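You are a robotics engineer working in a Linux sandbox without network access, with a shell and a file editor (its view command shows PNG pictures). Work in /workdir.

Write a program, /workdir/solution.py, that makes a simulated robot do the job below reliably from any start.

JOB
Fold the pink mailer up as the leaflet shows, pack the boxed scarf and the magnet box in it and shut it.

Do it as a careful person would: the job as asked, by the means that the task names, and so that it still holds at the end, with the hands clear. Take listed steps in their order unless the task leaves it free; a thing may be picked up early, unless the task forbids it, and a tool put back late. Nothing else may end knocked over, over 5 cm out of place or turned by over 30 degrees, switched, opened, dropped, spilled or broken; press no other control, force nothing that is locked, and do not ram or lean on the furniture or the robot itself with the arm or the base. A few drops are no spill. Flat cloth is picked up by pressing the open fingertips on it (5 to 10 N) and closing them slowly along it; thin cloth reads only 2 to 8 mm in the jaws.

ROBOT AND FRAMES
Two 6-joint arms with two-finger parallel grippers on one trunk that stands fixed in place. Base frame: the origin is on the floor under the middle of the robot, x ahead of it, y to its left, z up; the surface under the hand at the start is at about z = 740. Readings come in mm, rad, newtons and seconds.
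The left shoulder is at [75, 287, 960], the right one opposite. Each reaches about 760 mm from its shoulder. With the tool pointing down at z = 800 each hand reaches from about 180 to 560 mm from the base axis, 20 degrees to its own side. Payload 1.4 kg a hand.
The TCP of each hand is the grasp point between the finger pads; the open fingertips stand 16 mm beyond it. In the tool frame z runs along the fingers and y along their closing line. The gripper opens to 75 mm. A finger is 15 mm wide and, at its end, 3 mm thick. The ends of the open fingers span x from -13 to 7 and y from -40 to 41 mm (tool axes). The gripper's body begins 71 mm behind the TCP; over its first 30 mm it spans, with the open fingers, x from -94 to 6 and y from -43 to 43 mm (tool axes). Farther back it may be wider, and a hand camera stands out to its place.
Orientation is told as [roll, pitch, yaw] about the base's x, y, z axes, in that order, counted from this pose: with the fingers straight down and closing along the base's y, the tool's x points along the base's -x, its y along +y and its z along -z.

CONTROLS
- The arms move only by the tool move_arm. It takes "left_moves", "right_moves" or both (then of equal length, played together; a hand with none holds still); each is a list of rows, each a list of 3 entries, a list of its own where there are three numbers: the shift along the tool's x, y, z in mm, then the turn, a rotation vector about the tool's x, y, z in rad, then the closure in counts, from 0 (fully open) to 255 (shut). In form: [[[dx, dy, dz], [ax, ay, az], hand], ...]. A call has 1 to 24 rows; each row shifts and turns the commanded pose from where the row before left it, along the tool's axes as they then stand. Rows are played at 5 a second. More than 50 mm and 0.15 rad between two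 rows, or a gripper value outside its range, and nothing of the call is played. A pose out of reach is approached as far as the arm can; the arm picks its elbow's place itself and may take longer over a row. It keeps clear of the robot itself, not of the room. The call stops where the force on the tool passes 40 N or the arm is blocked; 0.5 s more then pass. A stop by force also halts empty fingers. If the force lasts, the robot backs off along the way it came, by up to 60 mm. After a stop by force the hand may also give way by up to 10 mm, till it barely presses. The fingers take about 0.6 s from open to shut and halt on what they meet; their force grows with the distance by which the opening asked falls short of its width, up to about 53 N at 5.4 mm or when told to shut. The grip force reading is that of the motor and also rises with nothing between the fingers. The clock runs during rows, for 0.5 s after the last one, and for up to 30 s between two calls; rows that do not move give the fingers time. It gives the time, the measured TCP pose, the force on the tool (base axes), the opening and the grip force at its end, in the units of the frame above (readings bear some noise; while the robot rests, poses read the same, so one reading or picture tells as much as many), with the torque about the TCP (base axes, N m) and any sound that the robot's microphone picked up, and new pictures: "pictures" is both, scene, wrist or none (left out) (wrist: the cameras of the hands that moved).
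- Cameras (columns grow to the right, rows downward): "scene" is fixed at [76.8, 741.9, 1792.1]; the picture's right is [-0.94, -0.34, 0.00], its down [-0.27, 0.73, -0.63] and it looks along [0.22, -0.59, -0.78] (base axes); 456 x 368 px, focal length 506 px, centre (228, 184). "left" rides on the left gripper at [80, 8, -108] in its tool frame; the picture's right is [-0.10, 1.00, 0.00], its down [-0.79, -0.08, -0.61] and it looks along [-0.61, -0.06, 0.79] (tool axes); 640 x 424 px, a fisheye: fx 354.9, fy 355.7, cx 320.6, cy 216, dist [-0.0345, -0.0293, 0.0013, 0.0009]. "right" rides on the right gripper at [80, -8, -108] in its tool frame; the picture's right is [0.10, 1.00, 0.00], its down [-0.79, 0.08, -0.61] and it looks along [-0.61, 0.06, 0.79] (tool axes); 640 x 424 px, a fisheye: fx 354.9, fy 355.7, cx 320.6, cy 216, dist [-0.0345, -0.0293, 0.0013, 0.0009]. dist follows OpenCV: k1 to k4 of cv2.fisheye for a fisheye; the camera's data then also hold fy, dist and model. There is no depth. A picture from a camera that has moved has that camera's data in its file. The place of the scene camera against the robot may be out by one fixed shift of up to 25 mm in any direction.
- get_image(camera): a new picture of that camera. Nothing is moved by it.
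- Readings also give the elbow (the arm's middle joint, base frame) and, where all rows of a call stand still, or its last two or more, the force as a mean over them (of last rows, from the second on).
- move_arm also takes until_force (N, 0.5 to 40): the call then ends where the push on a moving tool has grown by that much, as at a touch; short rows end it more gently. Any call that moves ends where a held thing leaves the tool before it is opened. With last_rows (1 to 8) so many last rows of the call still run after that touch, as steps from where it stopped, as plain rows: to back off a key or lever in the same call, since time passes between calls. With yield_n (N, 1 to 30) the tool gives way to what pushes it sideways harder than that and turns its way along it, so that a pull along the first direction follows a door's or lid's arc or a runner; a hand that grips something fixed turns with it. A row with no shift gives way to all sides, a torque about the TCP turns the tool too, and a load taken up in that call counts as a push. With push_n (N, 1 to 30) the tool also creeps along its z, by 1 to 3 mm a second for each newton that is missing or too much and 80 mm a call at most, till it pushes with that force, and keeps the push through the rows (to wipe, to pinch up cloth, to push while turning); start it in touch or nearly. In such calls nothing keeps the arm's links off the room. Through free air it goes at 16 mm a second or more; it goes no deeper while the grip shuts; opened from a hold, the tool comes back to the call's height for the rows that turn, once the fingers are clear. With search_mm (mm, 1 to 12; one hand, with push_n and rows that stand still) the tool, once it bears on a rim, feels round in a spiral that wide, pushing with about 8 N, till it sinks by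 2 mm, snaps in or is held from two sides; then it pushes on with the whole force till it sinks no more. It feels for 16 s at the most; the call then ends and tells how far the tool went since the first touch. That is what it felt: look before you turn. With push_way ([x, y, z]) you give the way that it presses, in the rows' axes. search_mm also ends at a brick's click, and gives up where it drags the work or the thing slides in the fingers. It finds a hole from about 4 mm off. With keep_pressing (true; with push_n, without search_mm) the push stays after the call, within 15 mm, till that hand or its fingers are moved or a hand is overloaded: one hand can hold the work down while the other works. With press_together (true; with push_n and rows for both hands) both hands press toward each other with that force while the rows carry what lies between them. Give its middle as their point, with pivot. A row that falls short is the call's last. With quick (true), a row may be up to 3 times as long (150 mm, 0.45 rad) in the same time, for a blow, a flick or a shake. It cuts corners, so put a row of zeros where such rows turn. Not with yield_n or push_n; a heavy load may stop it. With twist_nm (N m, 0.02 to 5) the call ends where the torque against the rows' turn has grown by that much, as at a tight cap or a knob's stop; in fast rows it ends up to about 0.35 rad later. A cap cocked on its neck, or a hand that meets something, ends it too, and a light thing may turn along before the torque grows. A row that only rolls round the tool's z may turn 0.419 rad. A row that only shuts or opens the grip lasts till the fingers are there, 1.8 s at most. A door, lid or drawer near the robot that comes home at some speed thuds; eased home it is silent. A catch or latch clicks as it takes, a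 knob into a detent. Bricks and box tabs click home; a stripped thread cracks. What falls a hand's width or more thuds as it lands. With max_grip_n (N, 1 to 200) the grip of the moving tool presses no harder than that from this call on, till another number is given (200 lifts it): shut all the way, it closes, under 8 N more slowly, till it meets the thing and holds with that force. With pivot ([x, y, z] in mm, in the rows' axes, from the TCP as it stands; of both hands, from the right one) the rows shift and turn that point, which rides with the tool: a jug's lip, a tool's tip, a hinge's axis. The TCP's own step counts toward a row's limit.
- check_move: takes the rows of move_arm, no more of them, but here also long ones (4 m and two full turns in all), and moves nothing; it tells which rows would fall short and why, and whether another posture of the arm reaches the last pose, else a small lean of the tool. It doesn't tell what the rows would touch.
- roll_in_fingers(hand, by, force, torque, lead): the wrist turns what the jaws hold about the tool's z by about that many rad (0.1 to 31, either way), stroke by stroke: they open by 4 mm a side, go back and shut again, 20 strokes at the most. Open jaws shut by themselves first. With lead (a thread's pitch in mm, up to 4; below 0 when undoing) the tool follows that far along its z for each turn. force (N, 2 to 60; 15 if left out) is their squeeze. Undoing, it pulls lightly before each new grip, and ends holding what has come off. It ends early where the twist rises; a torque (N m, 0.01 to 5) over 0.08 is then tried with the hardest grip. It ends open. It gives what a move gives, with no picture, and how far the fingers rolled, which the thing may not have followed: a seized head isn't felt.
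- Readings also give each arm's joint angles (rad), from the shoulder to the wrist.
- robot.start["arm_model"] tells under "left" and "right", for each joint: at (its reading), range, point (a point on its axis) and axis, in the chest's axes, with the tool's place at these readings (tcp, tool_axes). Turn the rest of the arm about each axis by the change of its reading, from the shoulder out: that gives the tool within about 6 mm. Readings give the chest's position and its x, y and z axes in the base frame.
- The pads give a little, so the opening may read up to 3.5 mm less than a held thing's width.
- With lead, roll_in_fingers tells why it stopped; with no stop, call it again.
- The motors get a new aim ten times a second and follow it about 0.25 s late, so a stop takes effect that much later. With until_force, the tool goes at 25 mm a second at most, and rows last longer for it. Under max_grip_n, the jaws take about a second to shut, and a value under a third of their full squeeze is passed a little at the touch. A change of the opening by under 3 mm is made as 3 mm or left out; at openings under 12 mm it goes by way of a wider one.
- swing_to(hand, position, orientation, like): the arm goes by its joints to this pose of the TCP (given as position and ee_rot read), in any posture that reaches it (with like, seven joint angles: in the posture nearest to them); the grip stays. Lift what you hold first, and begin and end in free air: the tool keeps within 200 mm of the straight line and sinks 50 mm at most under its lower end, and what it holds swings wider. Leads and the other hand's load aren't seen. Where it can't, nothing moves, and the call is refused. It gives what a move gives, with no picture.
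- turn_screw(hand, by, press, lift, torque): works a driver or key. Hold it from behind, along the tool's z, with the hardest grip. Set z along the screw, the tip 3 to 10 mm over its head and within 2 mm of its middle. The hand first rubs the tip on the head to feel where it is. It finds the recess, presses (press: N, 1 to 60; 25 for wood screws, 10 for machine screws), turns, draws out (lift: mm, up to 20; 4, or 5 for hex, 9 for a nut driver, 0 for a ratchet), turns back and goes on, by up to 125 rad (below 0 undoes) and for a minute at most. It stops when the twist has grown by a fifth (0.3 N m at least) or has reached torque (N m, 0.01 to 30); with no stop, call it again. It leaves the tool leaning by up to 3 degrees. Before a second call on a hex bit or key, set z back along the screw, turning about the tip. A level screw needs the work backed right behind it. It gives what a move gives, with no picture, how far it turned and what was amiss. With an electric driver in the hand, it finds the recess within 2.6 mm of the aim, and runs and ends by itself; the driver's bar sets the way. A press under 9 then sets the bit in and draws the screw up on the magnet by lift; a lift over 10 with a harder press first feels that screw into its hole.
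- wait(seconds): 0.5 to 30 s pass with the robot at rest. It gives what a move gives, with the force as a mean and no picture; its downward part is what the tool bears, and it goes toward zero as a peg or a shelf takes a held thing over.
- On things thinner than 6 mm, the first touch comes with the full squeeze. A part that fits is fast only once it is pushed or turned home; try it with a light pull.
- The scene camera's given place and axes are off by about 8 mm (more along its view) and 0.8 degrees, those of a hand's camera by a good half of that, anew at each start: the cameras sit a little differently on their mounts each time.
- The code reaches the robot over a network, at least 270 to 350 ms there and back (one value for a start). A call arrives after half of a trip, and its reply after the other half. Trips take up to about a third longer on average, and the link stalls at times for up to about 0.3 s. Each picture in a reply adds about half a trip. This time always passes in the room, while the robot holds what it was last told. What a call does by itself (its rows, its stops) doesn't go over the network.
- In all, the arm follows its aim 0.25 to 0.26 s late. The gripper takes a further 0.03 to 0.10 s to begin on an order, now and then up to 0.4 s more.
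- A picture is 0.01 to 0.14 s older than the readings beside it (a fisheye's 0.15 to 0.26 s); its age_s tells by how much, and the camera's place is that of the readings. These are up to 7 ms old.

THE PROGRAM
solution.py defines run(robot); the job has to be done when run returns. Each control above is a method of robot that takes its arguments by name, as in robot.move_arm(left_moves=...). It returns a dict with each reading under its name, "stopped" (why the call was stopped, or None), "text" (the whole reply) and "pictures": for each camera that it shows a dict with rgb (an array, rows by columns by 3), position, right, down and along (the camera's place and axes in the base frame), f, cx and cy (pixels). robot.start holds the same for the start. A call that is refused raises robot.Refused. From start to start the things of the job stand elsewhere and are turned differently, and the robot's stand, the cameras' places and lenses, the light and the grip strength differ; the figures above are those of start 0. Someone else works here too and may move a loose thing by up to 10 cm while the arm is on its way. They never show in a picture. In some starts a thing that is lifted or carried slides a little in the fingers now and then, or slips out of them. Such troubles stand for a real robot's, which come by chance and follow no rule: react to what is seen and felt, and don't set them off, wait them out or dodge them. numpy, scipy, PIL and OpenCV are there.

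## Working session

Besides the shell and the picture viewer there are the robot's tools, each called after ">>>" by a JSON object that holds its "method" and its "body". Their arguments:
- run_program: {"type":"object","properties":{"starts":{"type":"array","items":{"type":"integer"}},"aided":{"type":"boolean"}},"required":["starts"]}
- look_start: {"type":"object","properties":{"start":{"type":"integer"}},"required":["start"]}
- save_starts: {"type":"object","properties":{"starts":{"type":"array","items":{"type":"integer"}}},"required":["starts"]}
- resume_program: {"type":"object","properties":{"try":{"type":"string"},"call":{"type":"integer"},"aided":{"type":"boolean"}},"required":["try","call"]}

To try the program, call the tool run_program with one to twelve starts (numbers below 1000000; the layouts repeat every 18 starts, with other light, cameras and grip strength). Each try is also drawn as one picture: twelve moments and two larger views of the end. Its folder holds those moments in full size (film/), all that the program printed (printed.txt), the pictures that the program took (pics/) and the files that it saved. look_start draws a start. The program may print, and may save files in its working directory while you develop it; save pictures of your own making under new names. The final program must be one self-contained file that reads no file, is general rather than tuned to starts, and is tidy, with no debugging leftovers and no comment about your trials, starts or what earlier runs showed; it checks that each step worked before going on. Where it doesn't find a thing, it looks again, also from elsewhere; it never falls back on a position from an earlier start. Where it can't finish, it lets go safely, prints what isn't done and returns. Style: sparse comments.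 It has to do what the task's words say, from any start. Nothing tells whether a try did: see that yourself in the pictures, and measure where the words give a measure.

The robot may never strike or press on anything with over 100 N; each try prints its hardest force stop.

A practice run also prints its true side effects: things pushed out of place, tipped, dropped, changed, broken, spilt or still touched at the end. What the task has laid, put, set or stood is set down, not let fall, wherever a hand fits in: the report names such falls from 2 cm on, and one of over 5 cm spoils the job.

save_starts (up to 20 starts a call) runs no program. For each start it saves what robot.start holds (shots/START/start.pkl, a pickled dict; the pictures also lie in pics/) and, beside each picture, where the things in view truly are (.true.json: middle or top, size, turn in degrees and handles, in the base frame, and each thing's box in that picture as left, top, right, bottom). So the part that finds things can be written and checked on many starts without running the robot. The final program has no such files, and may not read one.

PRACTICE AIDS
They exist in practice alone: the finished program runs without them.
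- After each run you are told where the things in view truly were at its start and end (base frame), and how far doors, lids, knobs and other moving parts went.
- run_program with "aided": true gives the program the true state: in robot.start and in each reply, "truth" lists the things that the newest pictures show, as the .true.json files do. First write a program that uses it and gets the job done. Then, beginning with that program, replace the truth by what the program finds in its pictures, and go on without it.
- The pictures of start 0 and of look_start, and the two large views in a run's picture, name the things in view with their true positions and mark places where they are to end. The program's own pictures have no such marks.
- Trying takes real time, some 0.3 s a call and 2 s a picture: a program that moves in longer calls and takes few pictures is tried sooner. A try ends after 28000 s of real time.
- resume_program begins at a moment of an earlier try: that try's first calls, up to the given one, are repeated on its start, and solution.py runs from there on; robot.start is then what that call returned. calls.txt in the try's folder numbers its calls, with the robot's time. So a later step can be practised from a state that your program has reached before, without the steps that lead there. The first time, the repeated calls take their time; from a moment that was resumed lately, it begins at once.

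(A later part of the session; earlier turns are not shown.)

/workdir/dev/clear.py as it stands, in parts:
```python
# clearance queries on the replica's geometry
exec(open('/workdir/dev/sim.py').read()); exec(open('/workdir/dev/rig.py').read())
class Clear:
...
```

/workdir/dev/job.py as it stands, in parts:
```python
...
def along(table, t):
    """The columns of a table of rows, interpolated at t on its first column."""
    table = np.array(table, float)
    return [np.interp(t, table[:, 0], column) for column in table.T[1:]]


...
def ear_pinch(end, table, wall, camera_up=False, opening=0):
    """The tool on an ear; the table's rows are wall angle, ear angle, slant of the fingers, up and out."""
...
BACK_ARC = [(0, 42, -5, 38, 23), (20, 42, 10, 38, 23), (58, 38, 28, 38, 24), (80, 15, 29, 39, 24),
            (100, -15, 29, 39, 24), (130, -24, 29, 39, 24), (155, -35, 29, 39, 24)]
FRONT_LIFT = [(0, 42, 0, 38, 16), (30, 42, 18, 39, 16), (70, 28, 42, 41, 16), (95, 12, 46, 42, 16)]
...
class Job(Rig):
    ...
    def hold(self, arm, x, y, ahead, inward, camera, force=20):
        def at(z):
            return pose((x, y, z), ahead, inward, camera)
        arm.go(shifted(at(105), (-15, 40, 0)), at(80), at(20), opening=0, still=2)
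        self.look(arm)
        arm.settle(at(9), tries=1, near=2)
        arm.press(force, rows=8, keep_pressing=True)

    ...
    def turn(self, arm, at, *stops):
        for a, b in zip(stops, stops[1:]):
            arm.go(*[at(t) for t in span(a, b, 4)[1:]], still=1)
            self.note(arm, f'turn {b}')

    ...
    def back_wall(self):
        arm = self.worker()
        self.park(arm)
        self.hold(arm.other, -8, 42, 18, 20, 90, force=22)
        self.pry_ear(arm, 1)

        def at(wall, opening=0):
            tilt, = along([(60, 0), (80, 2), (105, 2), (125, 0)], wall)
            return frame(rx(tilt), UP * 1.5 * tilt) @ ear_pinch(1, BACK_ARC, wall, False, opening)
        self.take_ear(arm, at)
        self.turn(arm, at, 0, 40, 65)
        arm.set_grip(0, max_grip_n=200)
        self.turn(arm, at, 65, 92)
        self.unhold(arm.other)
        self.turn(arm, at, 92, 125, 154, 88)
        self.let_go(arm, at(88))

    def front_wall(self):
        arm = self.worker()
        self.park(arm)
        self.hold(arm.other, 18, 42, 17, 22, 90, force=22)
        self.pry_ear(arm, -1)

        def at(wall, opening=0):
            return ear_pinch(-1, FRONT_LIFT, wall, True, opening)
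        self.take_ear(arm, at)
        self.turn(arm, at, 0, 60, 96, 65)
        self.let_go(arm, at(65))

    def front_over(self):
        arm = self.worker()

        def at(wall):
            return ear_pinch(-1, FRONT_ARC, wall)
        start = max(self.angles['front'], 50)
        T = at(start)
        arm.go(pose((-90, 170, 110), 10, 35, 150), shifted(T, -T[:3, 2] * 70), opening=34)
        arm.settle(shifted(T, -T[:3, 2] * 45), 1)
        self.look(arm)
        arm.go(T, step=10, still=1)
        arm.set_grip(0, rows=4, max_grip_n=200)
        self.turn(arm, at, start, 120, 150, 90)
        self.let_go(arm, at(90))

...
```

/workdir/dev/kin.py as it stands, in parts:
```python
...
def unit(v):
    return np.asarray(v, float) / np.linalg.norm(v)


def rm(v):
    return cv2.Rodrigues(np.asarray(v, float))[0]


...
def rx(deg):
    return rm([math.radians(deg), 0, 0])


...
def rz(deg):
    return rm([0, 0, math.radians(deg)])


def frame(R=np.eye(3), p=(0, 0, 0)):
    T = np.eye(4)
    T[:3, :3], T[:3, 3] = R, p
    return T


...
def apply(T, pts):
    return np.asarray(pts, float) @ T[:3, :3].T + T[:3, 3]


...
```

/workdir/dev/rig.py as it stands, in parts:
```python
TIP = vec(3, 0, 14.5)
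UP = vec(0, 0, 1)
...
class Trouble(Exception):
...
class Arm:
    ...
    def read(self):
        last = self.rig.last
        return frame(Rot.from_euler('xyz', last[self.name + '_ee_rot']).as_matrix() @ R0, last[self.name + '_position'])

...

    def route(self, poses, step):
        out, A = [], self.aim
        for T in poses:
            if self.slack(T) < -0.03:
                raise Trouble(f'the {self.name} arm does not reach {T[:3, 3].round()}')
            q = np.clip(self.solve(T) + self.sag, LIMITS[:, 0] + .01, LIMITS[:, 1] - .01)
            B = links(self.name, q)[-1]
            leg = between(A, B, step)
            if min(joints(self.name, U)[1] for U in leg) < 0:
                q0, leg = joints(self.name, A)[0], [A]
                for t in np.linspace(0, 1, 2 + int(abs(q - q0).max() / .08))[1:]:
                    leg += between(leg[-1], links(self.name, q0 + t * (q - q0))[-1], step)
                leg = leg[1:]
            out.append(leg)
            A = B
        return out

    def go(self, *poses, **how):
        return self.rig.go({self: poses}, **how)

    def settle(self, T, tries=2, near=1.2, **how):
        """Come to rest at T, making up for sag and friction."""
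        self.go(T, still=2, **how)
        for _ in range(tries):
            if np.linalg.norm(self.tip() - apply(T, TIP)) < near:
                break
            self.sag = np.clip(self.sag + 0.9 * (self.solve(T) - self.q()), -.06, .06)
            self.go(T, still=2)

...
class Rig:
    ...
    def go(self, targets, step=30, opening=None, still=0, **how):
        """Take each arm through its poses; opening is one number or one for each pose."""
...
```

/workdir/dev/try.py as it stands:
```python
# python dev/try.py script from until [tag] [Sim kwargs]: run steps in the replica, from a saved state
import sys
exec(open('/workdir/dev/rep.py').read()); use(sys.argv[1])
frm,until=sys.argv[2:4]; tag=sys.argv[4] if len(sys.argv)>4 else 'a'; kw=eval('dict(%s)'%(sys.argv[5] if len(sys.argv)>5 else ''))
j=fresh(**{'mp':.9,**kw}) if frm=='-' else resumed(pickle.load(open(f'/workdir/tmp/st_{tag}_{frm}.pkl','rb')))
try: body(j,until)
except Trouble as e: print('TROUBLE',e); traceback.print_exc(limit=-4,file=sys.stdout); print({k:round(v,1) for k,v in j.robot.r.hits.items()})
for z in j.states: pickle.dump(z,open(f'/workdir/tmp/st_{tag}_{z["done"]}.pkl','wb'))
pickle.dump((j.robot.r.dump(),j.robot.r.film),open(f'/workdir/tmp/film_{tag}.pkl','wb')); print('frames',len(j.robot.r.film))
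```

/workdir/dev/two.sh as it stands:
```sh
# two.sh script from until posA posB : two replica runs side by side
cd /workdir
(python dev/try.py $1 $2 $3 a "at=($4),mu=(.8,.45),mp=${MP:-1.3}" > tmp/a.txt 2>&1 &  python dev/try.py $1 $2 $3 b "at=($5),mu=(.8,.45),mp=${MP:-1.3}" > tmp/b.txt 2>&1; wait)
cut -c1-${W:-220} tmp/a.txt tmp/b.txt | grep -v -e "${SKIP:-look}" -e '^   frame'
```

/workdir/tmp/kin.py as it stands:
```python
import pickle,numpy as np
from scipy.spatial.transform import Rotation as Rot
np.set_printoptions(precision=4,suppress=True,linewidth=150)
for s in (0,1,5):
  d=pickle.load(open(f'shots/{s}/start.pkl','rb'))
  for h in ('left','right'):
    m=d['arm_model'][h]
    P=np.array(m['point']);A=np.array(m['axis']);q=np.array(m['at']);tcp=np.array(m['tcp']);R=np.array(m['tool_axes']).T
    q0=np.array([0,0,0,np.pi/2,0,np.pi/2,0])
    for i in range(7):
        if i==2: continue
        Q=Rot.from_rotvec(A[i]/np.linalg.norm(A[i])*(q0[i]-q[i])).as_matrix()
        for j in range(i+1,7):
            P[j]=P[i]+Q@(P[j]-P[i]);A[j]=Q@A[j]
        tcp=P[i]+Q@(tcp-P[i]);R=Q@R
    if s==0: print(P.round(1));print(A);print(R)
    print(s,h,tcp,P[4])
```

```bash
cd /workdir; python - <<'E'
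s=open('dev/rig.py').read()
s=s.replace('''    def route(self, poses, step):
        out, A = [], self.aim
        for T in poses:
            if self.slack(T) < -0.03:
                raise Trouble(f'the {self.name} arm does not reach {T[:3, 3].round()}')
''','''    def within_reach(self, T):
        """T itself, or T leaned a little about the fingertip where a joint would pass its limit."""
        tip = apply(T, TIP)

        def lean(w):
            return frame(rm(w), tip - rm(w) @ tip) @ T
        for _ in range(14):
            slack = self.slack(T)
            if slack > 0.015:
                return T
            T = lean(0.018 * unit([self.slack(lean(w)) - slack + 1e-9 for w in np.eye(3) * .004]))
        raise Trouble(f'the {self.name} arm does not reach {tip.round()}')

    def route(self, poses, step):
        out, A = [], self.aim
        for T in map(self.within_reach, poses):
''')
s=s.replace('''        self.go(T, still=2, **how)
        for _ in range(tries):''','''        T = self.within_reach(T)
        self.go(T, still=2, **how)
        for _ in range(tries):''')
open('dev/rig.py','w').write(s)
s=open('dev/job.py').read()
s=s.replace("self.hold(arm.other, 18, 42, 17, 22, 90, force=22)","self.hold(arm.other, 12, 42, 4, 20, 90, force=22)")
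s=s.replace('''            tilt, = along([(60, 0), (80, 2), (105, 2), (125, 0)], wall)
            return frame(rx(tilt), UP * 1.5 * tilt) @ ear_pinch(1, BACK_ARC, wall, False, opening)''','''            tilt, yaw = along([(60, 0, 0), (80, 2, 0), (105, 2, 0), (125, 0, 4), (155, 0, 12)], wall)
            return frame(rz(yaw) @ rx(tilt), UP * 1.5 * tilt) @ ear_pinch(1, BACK_ARC, wall, False, opening)''')
s=s.replace("self.turn(arm, at, 92, 125, 154, 88)","self.turn(arm, at, 92, 125, 158, 88)").replace("(155, -35, 29, 39, 24)","(158, -35, 29, 39, 24)").replace("start, 120, 150, 90","start, 120, 152, 90")
open('dev/job.py','w').write(s)
E
time sh dev/two.sh x7 - s_side2 381,-130 481,20 | grep -v -e grip -e 'turn [0-9][0-9] '
```

```text
=== s_survey call 4 t 4 
   hits 
 16 l pried tip [94.8 75.4 46.8] o 75.1 F [-16.3, 19.1, 2.8] bearL56 M [ 384. -131.] -1 tilt 0
 34 l turn 125 tip [ 29.8 103.4  44.3] o 2.9 F [8.5, -1.3, 0.0] back124 bearL-17 wingL-37 fearR2 bearR-3 outerR2 M [ 372. -137.] -2 tilt 2
 35 l turn 158 tip [ 4.5 85.3 54. ] o 3.7 F [-1.0, 2.8, 19.7] front13 back140 lid11 bearL-26 wingL-49 bearR-34 M [ 377. -158.] 6 tilt 13
=== s_back call 40 t 64 back77 bearL-6 wingL-26 bearR-16
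   hits r_finger_0:floor=37.6 l_finger_0:table=7.1 l_finger_0:bearL=57.4 l_finger_1:bearL=0.8 l_finger_2:wingL=19.0
=== s_square call 58 t 85 back77 bearL-6 wingL-26 bearR-16
   hits r_finger_0:table=8.2 l_finger_0:table=11.6 l_finger_0:innerL=2.0 r_finger_0:innerR=0.9
 71 l pried tip [-71.4  78.6  44.5] o 75.2 F [-9.2, 16.1, 4.9] back77 fearL54 bearL-6 wingL-26 bearR-16 M [ 403. -144.] -1 tilt 0
=== s_front call 88 t 130 front49 back77 fearL25 bearL-6 wingL-26 bearR-16
   hits r_finger_0:floor=29.6 l_finger_0:table=8.4 l_finger_0:fearL=28.9 l_finger_1:fearL=16.4 l_finger_2:innerL=0.4
 95 l turn 120 tip [-38.9  99.1  36.7] o 2.9 F [-10.9, 8.6, 6.4] front119 back77 fearL-18 bearL-6 wingL-26 bearR-16 M [ 405. -143.] -0 tilt 0
 96 l turn 152 tip [-27.4  97.7  31.5] o 5.2 F [-16.9, 12.2, 12.7] front141 back77 fearL-33 bearL-6 wingL-26 fearR-47 bearR-16 M [ 406. -143.] -1 tilt 0
=== s_fover call 101 t 156 front79 back77 fearL-5 bearL-6 wingL-26 fearR-21 bearR-16
   hits r_finger_0:floor=30.8 l_finger_0:fearL=56.7
   ! 112 stopped in row 18 (left) by force
 112 l swept tip [-18.1  94.9  20. ] o 0 F [0.7, -0.3, -0.1] front92 back78 fearL80 bearL-6 wingL-26 fearR-21 bearR-16 M [ 416. -146.] -2 tilt 0
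   ! 113 stopped in row 1 (left) by force
 120 l swept tip [35.4 59.5 21.7] o 0 F [3.1, 3.6, 5.5] front83 back75 fearL55 bearL142 wingL-26 fearR-21 bearR-16 M [ 416. -146.] -2 tilt 0
=== s_ears1 call 125 t 198 front79 back77 fearL43 bearL79 wingL-26 fearR-21 bearR-16
   hits r_finger_0:floor=31.2 l_finger_0:fearL=25.7 l_finger_1:bearL=1.2 l_finger_0:bearL=3.7 r_finger_2:lid=0.2 l_rail:fearL=3.4
 137 r swept tip [-32.1  64.5  20.5] o 0 F [-7.9, -0.8, 3.5] front81 back77 fearL43 bearL79 wingL-26 fearR141 bearR-16 M [ 422. -154.] -2 tilt 0
 145 r swept tip [28.7 60.  20.9] o 0 F [5.6, -4.0, -1.0] front79 back77 fearL43 bearL79 wingL-26 fearR79 bearR-7 M [ 422. -154.] -2 tilt 0
=== s_ears2 call 150 t 244 front79 back77 fearL43 bearL79 wingL-26 fearR79 bearR-7
   hits r_finger_0:floor=20.5 l_finger_0:floor=28.7 r_finger_0:fearR=21.5 r_finger_0:bearR=21.3 l_finger_2:lid=0.7
 157 r pried tip [ -0.5 160.3  51.6] o 75.2 F [-2.0, -7.8, -2.0] front79 back77 fearL43 bearL79 wingL-26 fearR79 bearR-7 topR20 innerR27 M [ 422. -154.] -2 tilt 0
 164 r roll tip [ -9.2 173.1  10.1] o 0 F [5.9, -11.0, -3.2] front79 back77 fearL43 bearL79 wingL-26 fearR79 bearR-8 outerR7 topR14 innerR18 M [ 422. -154.] -2 tilt 0
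 165 r roll tip [ -4.2 102.6  52.8] o 0 F [8.2, -11.3, -2.6] front78 back83 fearL43 bearL79 wingL-26 fearR85 bearR-52 outerR71 topR4 innerR9 M [ 427. -147.] -1 tilt 0
 166 r roll tip [-7.6 71.  81.6] o 24.1 F [7.5, -7.8, 1.7] front79 back84 lid-2 fearL43 bearL79 wingL-26 fearR88 bearR-64 outerR81 topR43 innerR24 M [ 427. -147.] -2 tilt 0
   ! 167 stopped in row 4 (right) by force
 167 r roll tip [-7.2 49.1 77.8] o 45.8 F [-2.3, -1.7, 2.4] front79 back84 lid-4 fearL43 bearL79 wingL-26 fearR89 bearR-75 outerR86 topR81 innerR21 M [ 427. -148.] -2 tilt 0
 168 r roll tip [ 1.6 52.1 31.7] o 23.7 F [-9.1, 4.7, 18.4] front80 back84 lid-3 fearL43 bearL79 wingL-26 fearR89 bearR-78 outerR88 topR87 innerR75 M [ 428. -150.] -2 tilt 0
 169 r near tip [ 3.  56.  28.8] o 16.6 F [-2.7, 10.2, 21.5] front80 back84 lid-2 fearL43 bearL79 wingL-26 fearR89 bearR-79 outerR88 topR87 innerR74 M [ 428. -151.] -2 tilt 0
 170 r pinch  tip [ 2.3 65.4 24.3] o 0 F [1.7, 4.5, 9.9] front80 back84 lid-2 fearL43 bearL79 wingL-26 fearR89 bearR-79 outerR88 topR87 innerR77 M [ 428. -151.] -2 tilt 0
 171 r open tip [ 3.7 54.8 27.1] o 29.5 F [-1.6, 9.2, 12.3] front80 back84 lid-3 fearL43 bearL79 wingL-26 fearR89 bearR-81 outerR88 topR87 innerR74 M [ 428. -158.] -1 tilt 0
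=== s_side1 call 175 t 281 front79 back82 fearL43 bearL79 wingL-26 fearR79 bearR-45 outerR47 topR46 innerR40
   hits l_finger_0:floor=36.0 r_finger_0:table=9.8 r_finger_0:innerR=35.6 r_rail:magnet box=15.9 r_finger_1:innerR=26.0 r_finger_2:innerR=3.0 r_finger_0:topR=39.4 r_finger_0:outerR=7.2 l_finger_2:lid=3.5
 190 l pried tip [  1.5 163.3  46.2] o 75.2 F [-2.8, 9.7, -1.1] front79 back82 fearL43 bearL79 topL18 innerL23 wingL-26 fearR79 bearR-41 outerR43 topR45 innerR40 M [ 419. -148.] -1 tilt 0
 199 l pried tip [  3.1 153.4  48.2] o 75.1 F [-2.9, 7.1, -1.4] front79 back82 fearL43 bearL79 topL26 innerL30 wingL-26 fearR79 bearR-41 outerR43 topR45 innerR40 M [ 419. -148.] -1 tilt 0
 206 l roll tip [-10.4 173.9   7.9] o 0 F [-1.5, 3.5, -3.3] front79 back82 fearL43 bearL79 outerL5 topL15 innerL18 wingL-26 fearR79 bearR-41 outerR43 topR45 innerR40 M [ 420. -148.] -1 tilt 0
   ! 207 stopped in row 14 (left) by force
 207 l roll tip [  2.5 132.2  35.6] o 0 F [0.3, 0.3, 0.3] front67 back82 fearL50 bearL79 outerL28 topL19 innerL21 wingL-26 fearR79 bearR-42 outerR47 topR46 innerR40 M [ 428. -166.] -2 tilt 0
 208 l roll tip [-6.6 70.8 80.2] o 24.1 F [-7.4, 9.6, 2.3] front70 back82 fearL90 bearL90 outerL90 topL18 innerL19 wingL-26 fearR79 bearR-41 outerR47 topR46 innerR40 M [ 428. -165.] -1 tilt 0
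 209 l roll tip [-5.8 66.2 57.8] o 45.9 F [-8.8, 11.1, 6.9] front71 back82 fearL89 bearL90 outerL88 topL60 innerL41 wingL-26 fearR79 bearR-41 outerR47 topR46 innerR40 M [ 428. -165.] -1 tilt 0
 210 l roll tip [-1.6 62.2 29.4] o 24.3 F [-6.8, 6.7, 6.5] front72 back81 fearL89 bearL90 outerL88 topL63 innerL97 wingL-26 fearR79 bearR-40 outerR47 topR46 innerR40 M [ 429. -164.] -1 tilt 0
 211 l near tip [-1.5 65.7 27. ] o 17.4 F [4.7, -13.2, 9.0] front72 back81 fearL89 bearL90 outerL88 topL60 innerL108 wingL-26 fearR79 bearR-41 outerR47 topR46 innerR40 M [ 429. -163.] -1 tilt 0
 212 l pinch  tip [-1.2 69.7 26.1] o 10.4 F [2.0, -7.7, 8.8] front72 back81 fearL90 bearL90 outerL89 topL60 innerL118 wingL-26 fearR79 bearR-41 outerR47 topR46 innerR40 M [ 429. -162.] -1 tilt 0
 213 l open tip [-1.7 70.  23.7] o 30.1 F [1.1, -4.4, 5.8] front72 back81 fearL89 bearL90 outerL88 topL58 innerL106 wingL-26 fearR79 bearR-40 outerR47 topR46 innerR40 M [ 429. -161.] -1 tilt 0
=== s_side2 call 220 t 347 front75 back79 fearL71 bearL79 outerL42 topL36 innerL65 wingL-26 fearR79 bearR-42 outerR47 topR46 innerR40
   hits l_finger_0:floor=19.1 r_finger_2:lid=0.2 r_rail:innerR=0.4 r_finger_0:floor=34.2 l_finger_0:table=27.6 l_finger_0:innerL=15.3 l_rail:boxed scarf=8.8 l_finger_1:innerL=4.1 l_finger_2:innerL=5.7 l_finger_0:topL=26.
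frames 1185
=== s_survey call 20 t 25 
   hits r_finger_0:table=10.6 l_finger_0:table=8.7 l_finger_0:innerL=3.9 r_finger_0:innerR=1.7
 33 r pried tip [89.2 80.5 44.8] o 75.2 F [-1.8, -8.4, 0.7] bearR51 M [399.  21.] -1 tilt 0
 52 r turn 125 tip [ 28.1 101.6  44.7] o 2.9 F [8.8, -2.2, -0.1] back122 bearL-4 outerL3 bearR-12 wingR-33 M [376.  27.] 4 tilt 3
 53 r turn 158 tip [-0.9 86.1 47. ] o 3.2 F [-4.2, -6.5, 25.8] back140 lid10 bearL-26 bearR-29 wingR-52 M [380.  48.] -7 tilt 14
=== s_back call 58 t 86 back77 bearL-10 bearR-4 wingR-26
   hits l_finger_0:floor=34.8 r_finger_0:table=8.0 r_finger_0:bearR=58.0 r_finger_1:bearR=1.2 r_finger_2:wingR=15.5
=== s_square call 60 t 89 back77 bearL-10 bearR-4 wingR-26
   hits 
 73 r pried tip [-73.1  73.3  39.5] o 75.1 F [-0.6, -4.8, -2.1] front-3 back77 bearL-10 fearR61 bearR-4 wingR-26 M [395.  31.] -1 tilt 0
=== s_front call 90 t 133 front50 back77 bearL-10 fearR30 bearR-4 wingR-26
   hits l_finger_0:floor=29.2 r_finger_0:front=6.8 r_finger_0:fearR=34.0 r_finger_1:fearR=0.6 r_finger_2:innerR=0.1
 98 r turn 120 tip [-38.7  99.7  36.7] o 2.9 F [-11.2, -7.9, 11.2] front120 back77 bearL-10 fearR-19 bearR-4 wingR-26 M [395.  30.] -2 tilt 0
 99 r turn 152 tip [-29.2  98.   31.2] o 5.4 F [-14.8, -9.7, 16.7] front143 back77 fearL-53 bearL-10 fearR-33 bearR-4 wingR-26 M [395.  30.] -2 tilt 0
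=== s_fover call 104 t 160 front80 back77 fearL-25 bearL-10 fearR-5 bearR-4 wingR-26
   hits l_finger_0:floor=27.1 r_finger_0:fearR=56.3
   ! 115 stopped in row 18 (right) by force
 115 r swept tip [-19.7  94.5  18.7] o 0 F [0.8, -0.0, -0.1] front92 back77 fearL-25 bearL-10 fearR82 bearR-4 wingR-26 M [404.  31.] -1 tilt 0
 123 r swept tip [34.5 58.3 20.1] o 0 F [3.0, -3.9, 5.9] front80 back76 fearL-25 bearL-10 fearR69 bearR141 wingR-26 M [404.  31.] -1 tilt 0
=== s_ears1 call 128 t 204 front80 back77 fearL-25 bearL-10 fearR69 bearR79 wingR-26
   hits l_finger_0:floor=30.9 r_finger_0:fearR=26.8 r_finger_1:bearR=0.4 r_finger_0:bearR=2.9 l_finger_2:lid=0.3
 140 l swept tip [-25.   62.6  22.5] o 0 F [-7.5, 4.4, 3.4] front80 back77 fearL139 bearL-10 fearR69 bearR79 wingR-26 M [415.  33.] -3 tilt 0
 148 l swept tip [36.  60.1 24.2] o 0 F [2.8, 5.1, 5.7] front80 back75 fearL78 bearL140 fearR69 bearR79 wingR-26 M [415.  33.] -3 tilt 0
=== s_ears2 call 153 t 249 front80 back77 fearL78 bearL78 fearR69 bearR79 wingR-26
   hits l_finger_0:floor=19.8 r_finger_0:floor=35.4 l_finger_0:fearL=27.2 l_finger_0:bearL=3.6 r_finger_2:lid=1.0
 160 l pried tip [  1.5 163.8  47.3] o 75.2 F [-1.7, 8.2, -2.4] front80 back77 fearL78 bearL78 topL19 innerL23 fearR69 bearR79 wingR-26 M [415.  33.] -3 tilt 0
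 168 l pried tip [  2.9 154.5  46.9] o 75.1 F [-2.2, 5.5, -3.5] front80 back77 fearL78 bearL78 topL27 innerL27 fearR69 bearR79 wingR-26 M [415.  34.] -3 tilt 0
 175 l roll tip [ -9.  172.1  11.8] o 0 F [7.8, 7.5, -3.7] front80 back77 fearL78 bearL78 outerL7 topL17 innerL17 fearR69 bearR79 wingR-26 M [415.  34.] -3 tilt 0
 176 l roll tip [-4.3 94.8 61.8] o 0 F [9.6, 5.6, 2.9] front78 back75 fearL88 bearL88 outerL82 topL9 innerL9 fearR69 bearR79 wingR-26 M [418.  28.] -4 tilt 0
 177 l roll tip [-8.  73.8 78.6] o 24.0 F [-0.4, 5.1, -0.1] front79 back76 fearL90 bearL91 outerL90 topL29 innerL23 fearR69 bearR79 wingR-26 M [418.  28.] -4 tilt 0
 178 l roll tip [-7.2 69.1 56.2] o 45.9 F [-5.9, 4.8, 7.7] front79 back77 fearL90 bearL91 outerL89 topL62 innerL35 fearR69 bearR79 wingR-26 M [418.  28.] -4 tilt 0
 179 l roll tip [-2.7 74.3 25.6] o 24.3 F [-6.8, 4.9, 7.6] front79 back78 fearL89 bearL89 outerL88 topL70 innerL91 fearR69 bearR79 wingR-26 M [418.  28.] -4 tilt 0
 180 l near tip [-2.4 77.4 23. ] o 17.3 F [0.2, -4.1, 11.1] front80 back78 fearL90 bearL90 outerL88 topL68 innerL102 fearR69 bearR79 wingR-26 M [418.  28.] -4 tilt 0
 181 l pinch  tip [-2.3 81.1 22.2] o 9.1 F [-0.3, -1.6, 9.7] front80 back78 fearL90 bearL90 outerL89 topL67 innerL114 fearR69 bearR79 wingR-26 M [418.  28.] -4 tilt 0
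 182 l open tip [-3.1 79.  20.8] o 30.1 F [1.0, -2.8, 6.1] front80 back78 fearL90 bearL89 outerL88 topL66 innerL98 fearR69 bearR79 wingR-26 M [418.  28.] -4 tilt 0
=== s_side1 call 186 t 298 front80 back77 fearL78 bearL78 outerL47 topL39 innerL63 fearR69 bearR79 wingR-26
   hits r_finger_0:floor=33.8 l_finger_0:table=9.4 l_finger_0:innerL=17.5 l_finger_1:innerL=7.3 l_finger_2:innerL=8.6 l_finger_0:topL=40.8 l_finger_0:outerL=49.5
 201 r pried tip [ -1.8 161.1  51.7] o 75.2 F [-0.3, -7.8, -2.5] front80 back79 fearL82 bearL104 outerL59 topL43 innerL74 fearR69 bearR79 topR21 innerR25 wingR-26 M [407.  25.] -4 tilt 0
 208 r roll tip [-10.1 172.7  10.7] o 0 F [6.8, -5.0, -4.9] front81 back80 fearL82 bearL105 outerL58 topL43 innerL74 fearR69 bearR79 outerR8 topR14 innerR16 wingR-26 M [407.  25.] -4 tilt 0
 209 r roll tip [-6.9 96.6 55.8] o 0 F [-1.4, -3.6, -4.9] front81 back83 lid-5 fearL103 bearL126 outerL67 topL43 innerL73 fearR85 bearR86 outerR69 topR5 innerR7 wingR-26 M [410.  40.] -2 tilt 0
 210 r roll tip [-9.7 69.7 82.1] o 24.1 F [-8.1, -7.5, 3.3] front81 back83 lid-4 fearL102 bearL125 outerL67 topL43 innerL73 fearR90 bearR90 outerR90 topR19 innerR19 wingR-26 M [410.  40.] -2 tilt 0
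 211 r roll tip [-9.4 62.3 58.9] o 45.9 F [-8.6, -6.2, 6.0] front81 back83 lid-5 fearL102 bearL124 outerL67 topL43 innerL73 fearR90 bearR90 outerR90 topR65 innerR26 wingR-26 M [410.  41.] -2 tilt 0
 212 r roll tip [-5.2 64.7 26.5] o 24.3 F [-5.6, -4.4, 4.7] front81 back83 lid-5 fearL102 bearL124 outerL67 topL43 innerL73 fearR90 bearR90 outerR88 topR91 innerR72 wingR-26 M [410.  41.] -2 tilt 0
 213 r near tip [-5.3 68.6 23.3] o 17.2 F [1.5, 7.4, 6.5] front81 back83 lid-5 fearL85 bearL124 outerL67 topL44 innerL73 fearR90 bearR90 outerR88 topR92 innerR83 wingR-26 M [410.  40.] -2 tilt 0
   ! 214 sound: a click
 214 r pinch sound: a click tip [-5.4 68.8 23.1] o 10.2 F [1.1, 7.7, 5.2] front81 back83 lid-5 fearL85 bearL124 outerL67 topL44 innerL73 fearR90 bearR90 outerR88 topR90 innerR90 wingR-26 M [410.  40.] -2 tilt 0
 215 r open tip [-7.3 77.2 19.6] o 30.1 F [0.3, 1.1, 3.1] front81 back83 lid-6 fearL85 bearL125 outerL67 topL44 innerL73 fearR90 bearR90 outerR90 topR90 innerR90 wingR-26 M [410.  40.] -2 tilt 0
=== s_side2 call 222 t 351 front81 back83 fearL79 bearL80 outerL47 topL39 innerL63 fearR90 bearR90 outerR90 topR90 innerR90 wingR-26
   hits r_finger_0:floor=21.1 l_rail:innerL=26.6 r_finger_0:table=9.0 r_finger_0:innerR=28.1 r_finger_1:innerR=8.4 r_finger_2:innerR=3.3 r_finger_0:topR=24.5 l_finger_2:lid=4.2 r_finger_0:outerR=27.3
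frames 1202
real	1m19.996s
user	2m35.884s
sys	0m0.168s
```

```bash
cd /workdir && ls && ls dev && wc -l dev/*.py && cat mk.sh && cat dev/two.sh && cat dev/job.py
```

```text
dev
mk.sh
pics
runs
shots
solution.py
start0
tmp
base1.py
cam.py
clear.py
dev.py
exp.py
eye.py
film.py
hdr.py
ids.py
job.py
kin.py
model.py
off.py
old
rep.py
rig.py
sheet.py
sim.py
track0.py
try.py
two.sh
x1.py
x2.py
x3.py
x4.py
x5.py
x6.py
x7.py
    63 dev/base1.py
    33 dev/cam.py
    54 dev/clear.py
    98 dev/dev.py
    47 dev/exp.py
   193 dev/eye.py
     6 dev/film.py
    13 dev/hdr.py
     4 dev/ids.py
   245 dev/job.py
    92 dev/kin.py
    55 dev/model.py
     8 dev/off.py
    14 dev/rep.py
   218 dev/rig.py
    13 dev/sheet.py
   199 dev/sim.py
    85 dev/track0.py
     9 dev/try.py
    25 dev/x1.py
    64 dev/x2.py
    80 dev/x3.py
    89 dev/x4.py
    65 dev/x5.py
    70 dev/x6.py
    21 dev/x7.py
  1863 total
cd /workdir/dev; cat kin.py cam.py model.py eye.py rig.py job.py dev.py $1.py > ../solution.py
# two.sh script from until posA posB : two replica runs side by side
cd /workdir
(python dev/try.py $1 $2 $3 a "at=($4),mu=(.8,.45),mp=${MP:-1.3}" > tmp/a.txt 2>&1 &  python dev/try.py $1 $2 $3 b "at=($5),mu=(.8,.45),mp=${MP:-1.3}" > tmp/b.txt 2>&1; wait)
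cut -c1-${W:-220} tmp/a.txt tmp/b.txt | grep -v -e "${SKIP:-look}" -e '^   frame'


WORK_X = 402


def span(a, b, step):
    return np.linspace(a, b, 1 + max(1, math.ceil(abs(b - a) / step)))


def along(table, t):
    """The columns of a table of rows, interpolated at t on its first column."""
    table = np.array(table, float)
    return [np.interp(t, table[:, 0], column) for column in table.T[1:]]


def wall_axes(end, wall, ear=0):
    """Up a wall (end: -1 front, 1 back), out along its ear, and the ear's inward normal."""
    (c, s), (C, S) = cs(wall), cs(ear)
    inward, side = vec(-end * s, 0, c), vec(0, 1, 0)
    return vec(end * c, 0, s), C * side + S * inward, C * inward - S * side


def ear_point(end, wall, ear, up, out, off=0):
    u, d, n = wall_axes(end, wall, ear)
    return vec(WALL_X * end, EAR_Y, CARD / 2) + up * u + out * d - off * n


def ear_pinch(end, table, wall, camera_up=False, opening=0):
    """The tool on an ear; the table's rows are wall angle, ear angle, slant of the fingers, up and out."""
    ear, slant, up, out = along(table, wall)
    u, d, _ = wall_axes(end, wall, ear)
    c, s = cs(slant)
    return tool(ear_point(end, wall, ear, up, out), -(c * d + s * u), (c * u - s * d) * (1 if camera_up else -1),
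                TIP + [0, max(0, opening / 2 - 2), 0])


BACK_ARC = [(0, 42, -5, 38, 23), (20, 42, 10, 38, 23), (58, 38, 28, 38, 24), (80, 15, 29, 39, 24),
            (100, -15, 29, 39, 24), (130, -24, 29, 39, 24), (158, -35, 29, 39, 24)]
FRONT_LIFT = [(0, 42, 0, 38, 16), (30, 42, 18, 39, 16), (70, 28, 42, 41, 16), (95, 12, 46, 42, 16)]
FRONT_ARC = [(50, 20, 32, 38, 14), (70, 15, 32, 38, 14), (95, -10, 32, 38, 14), (130, -22, 32, 38, 14),
             (152, -34, 32, 38, 14)]
# ear angle, then the tool's ahead, inward and camera bearing
SWEEP = {-1: [(-25, 22, 42, 105), (90, 22, 46, 105), (150, 3, 50, 105)],
         1: [(-25, -12, 32, 235), (60, -12, 35, 240), (90, 15, 39, 243), (150, 33, 42, 250)]}
# the inner fingertip's y and z, the tool's inward lean and the opening
ROLL = [(222, 5, 52, 0), (192, 5, 52, 0), (172, 13, 52, 0), (152, 28, 52, 0), (126, 45, 50, 0), (104, 53, 46, 0),
        (95, 58, 44, 0), (88, 80, 40, 0), (74, 92, 36, 8), (60, 88, 32, 24), (52, 76, 28, 42), (50, 62, 22, 46),
        (52, 46, 12, 42), (60, 32, 4, 32), (68, 22, 0, 24)]


class Job(Rig):
    def calibrate(self):
        over = pose((-30, 110, 110), 10, 15, 180)
        shots = {arm: [] for arm in self.arms}
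        for opening in (75, 0):
            self.go({arm: [over] for arm in self.arms}, opening=opening, still=4)
            for arm in self.arms:
                shots[arm].append((View(self.robot.get_image(camera=arm.name)['pictures'][arm.name]), arm.opening))
        for arm in self.arms:
            arm.lens = find_lens(arm.s, shots[arm])
            self.look(arm)

    def park(self, *arms):
        self.go({arm: [pose((-50, 220, 130), 10, 20, 150)] for arm in arms})

    def hold(self, arm, x, y, ahead, inward, camera, force=20):
        def at(z):
            return pose((x, y, z), ahead, inward, camera)
        arm.go(shifted(at(105), (-15, 40, 0)), at(80), at(20), opening=0, still=2)
        self.look(arm)
        arm.settle(at(9), tries=1, near=2)
        arm.press(force, rows=8, keep_pressing=True)

    def unhold(self, arm):
        arm.rise(20)
        T = arm.pose()
        arm.go(shifted(T, (-10, 20, 65)), shifted(T, (-25, 90, 90)))
        self.park(arm)

    def pry(self, arm, x, edge, radius, ahead, preload, top=48):
        """Lift a flap off the table by the friction of one finger pad on its cut edge."""
        def at(gap, z):
            return pose((x, edge + gap, z), ahead, 7, 188, vec(7, 37.5, 14.5))
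        arm.go(at(25, 85), at(10, 60), at(7, 13), opening=75, still=2)
        self.look(arm)
        arm.settle(at(4, 4), tries=1)
        arm.press(3, rows=4)
        arm.press(3, by=(0, -preload, 0), rows=5)
        start, inward = shifted(arm.aim, UP), self.mailer[:3, 1] * -arm.s
        arc = [shifted(start, inward * radius * (1 - cs(a)[0]) + UP * (radius * cs(a)[1] + 2))
               for a in np.arange(1, top / 210 * radius + 1) * 210 / radius]
        self.play({arm: [(T, arm.grip) for T in arc + arc[-1:]]})
        self.note(arm, 'pried')
        arm.sag = np.zeros(6)
        arm.go(at(14, radius * cs(top)[1] + 5), still=1)
        arm.level(0)
        self.look(arm)

    def pry_ear(self, arm, end):
        for preload in (20, 26, 32):
            self.pry(arm, end * 80, 134.5, 49, 18 if end > 0 else 5, preload)
            if arm.angle('bear' if end > 0 else 'fear') > 10:
                return
        raise Trouble('an ear would not lift off the table')

    def take_ear(self, arm, at):
        T = at(0, 36)
        arm.go(shifted(T, (0, 62, 40)), opening=36)
        arm.settle(shifted(T, (0, 45, -3)), 1)
        self.look(arm)
        low = UP * (4 - apply(T, TIP + [0, 16, 0])[2])
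        arm.settle(shifted(T, low + (0, 36, 0)), 1)
        arm.go(shifted(T, low + (0, 12, 0)), shifted(T, (0, -2, -1)), step=8, still=1)
        arm.go(*[at(0, o) for o in (29, 22, 15, 8)], opening=(29, 22, 15, 8), still=1)
        arm.set_grip(0, rows=4, max_grip_n=25)
        self.note(arm, 'grip')

    def turn(self, arm, at, *stops):
        for a, b in zip(stops, stops[1:]):
            arm.go(*[at(t) for t in span(a, b, 4)[1:]], still=1)
            self.note(arm, f'turn {b}')

    def let_go(self, arm, T):
        arm.set_grip(26, max_grip_n=200)
        arm.go(shifted(T, -T[:3, 2] * 50 + (0, 10, 0)), still=1)
        self.look(arm, drift=12)

    def push_blank(self, end, x):
        """Both hands push on the side panels' edges at this end till the mailer's middle is at x, square."""
        def at(gap, z):
            return pose((end * (49.7 + gap), 186, z), 0, 33, 90)
        self.go({arm: [shifted(at(12, 70), (0, 25, 0)), at(12, 16)] for arm in self.arms}, opening=0, still=2)
        for arm in self.arms:
            self.look(arm)
            arm.settle(at(12, 5), tries=1, near=2)
        goal = frame(p=[x, self.mailer[1, 3], TABLE])
        way = {arm: goal @ arm.own(at(1.5, 0)) for arm in self.arms}
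        self.press({arm: np.zeros(3) for arm in self.arms}, 2, rows=4)
        for gain in (1, 1.2):
            by = {arm: (apply(way[arm], TIP) - apply(arm.in_base(), TIP)) * [gain, 0, 0] for arm in self.arms}
            self.press(by, 2, rows=3 + int(max(abs(b[0]) for b in by.values()) / 8))
        self.press({arm: vec(end * 16, 0, 0) for arm in self.arms}, 1, rows=3)
        self.mailer = goal
        for arm in self.arms:
            arm.rise(15)
        self.go({arm: [shifted(at(15, 70), (0, 25, 0))] for arm in self.arms}, still=1)
        for arm in self.arms:
            self.look(arm, drift=10)

    def square(self, nearer_only=False):
        x, yaw = self.mailer[0, 3], math.degrees(math.asin(self.mailer[1, 0]))
        ahead = 186 * abs(cs(yaw)[1])
        if x > WORK_X + 12 or abs(yaw) > 5:
            self.push_blank(1, min(WORK_X, x - ahead))
        if self.mailer[0, 3] < WORK_X - 12 and not nearer_only:
            self.push_blank(-1, WORK_X)

    def worker(self):
        return self.left if self.mailer[1, 3] < 5 else self.right

    def back_wall(self):
        arm = self.worker()
        self.park(arm)
        self.hold(arm.other, -8, 42, 18, 20, 90, force=22)
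        self.pry_ear(arm, 1)

        def at(wall, opening=0):
            tilt, yaw = along([(60, 0, 0), (80, 2, 0), (105, 2, 0), (125, 0, 4), (155, 0, 12)], wall)
            return frame(rz(yaw) @ rx(tilt), UP * 1.5 * tilt) @ ear_pinch(1, BACK_ARC, wall, False, opening)
        self.take_ear(arm, at)
        self.turn(arm, at, 0, 40, 65)
        arm.set_grip(0, max_grip_n=200)
        self.turn(arm, at, 65, 92)
        self.unhold(arm.other)
        self.turn(arm, at, 92, 125, 158, 88)
        self.let_go(arm, at(88))

    def front_wall(self):
        arm = self.worker()
        self.park(arm)
        self.hold(arm.other, 12, 42, 4, 20, 90, force=22)
        self.pry_ear(arm, -1)

        def at(wall, opening=0):
            return ear_pinch(-1, FRONT_LIFT, wall, True, opening)
        self.take_ear(arm, at)
        self.turn(arm, at, 0, 60, 96, 65)
        self.let_go(arm, at(65))

    def front_over(self):
        arm = self.worker()

        def at(wall):
            return ear_pinch(-1, FRONT_ARC, wall)
        start = max(self.angles['front'], 50)
        T = at(start)
        arm.go(pose((-90, 170, 110), 10, 35, 150), shifted(T, -T[:3, 2] * 70), opening=34)
        arm.settle(shifted(T, -T[:3, 2] * 45), 1)
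        self.look(arm)
        arm.go(T, step=10, still=1)
        arm.set_grip(0, rows=4, max_grip_n=200)
        self.turn(arm, at, start, 120, 152, 90)
        self.let_go(arm, at(90))

    def hold_floor(self, arm):
        self.hold(arm, -2, 15, 25, 20, 180)

    def sweep_ear(self, arm, end):
        wall, ear = ('back', 'bear') if end > 0 else ('front', 'fear')

        def at(angle):
            return pose(ear_point(end, max(self.angles[wall], 85), angle, 20, 36, 4.5), *along(SWEEP[end], angle))
        first = min(arm.angle(ear), 0) - 22
        arm.go(shifted(at(first), (0, 60, 70)), shifted(at(first), (0, 40, 10)), opening=0, still=1)
        self.look(arm)
        arm.go(*[at(a) for a in span(first, 148, 10)], step=12, still=2)
        self.note(arm, 'swept')
        arm.go(*[at(a) for a in span(148, 65, 14)[1:]])
        arm.go(shifted(at(65), (0, 40, 30)), shifted(at(65), (-10 * end, 60, 75)), still=1)
        self.look(arm)

    def roll_side(self, arm):
        for preload in (20, 26, 32):
            self.pry(arm, -8, 214.7, 65, 22, preload, top=40)
            if sum(arm.angle(n) for n in ('outer', 'top', 'inner')) > 10:
                break
        else:
            raise Trouble('a side would not lift off the table')

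        def at(y, z, inward, opening):
            return pose((-8, y, z), 28, inward, 180, TIP - [0, opening / 2, 0])
        arm.go(at(240, 50, 45, 0), at(232, 12, 52, 0), opening=0, still=2)
        self.look(arm)
        arm.settle(at(*ROLL[0]), 1)
        for part_ in (ROLL[1:3], ROLL[3:7], ROLL[7:10], ROLL[10:12], ROLL[12:]):
            arm.go(*[at(*row) for row in part_], opening=[row[3] for row in part_], step=8, still=1)
            self.note(arm, 'roll')
        arm.go(at(76, 18, 0, 17), opening=17, still=1)
        self.note(arm, 'near')
        arm.set_grip(0, rows=4, max_grip_n=30)
        self.note(arm, 'pinch ' + self.heard)
        arm.set_grip(30, max_grip_n=200)
        self.note(arm, 'open')
        arm.go(at(70, 80, 0, 30), at(90, 110, 10, 30), still=1)
        self.look(arm)
```

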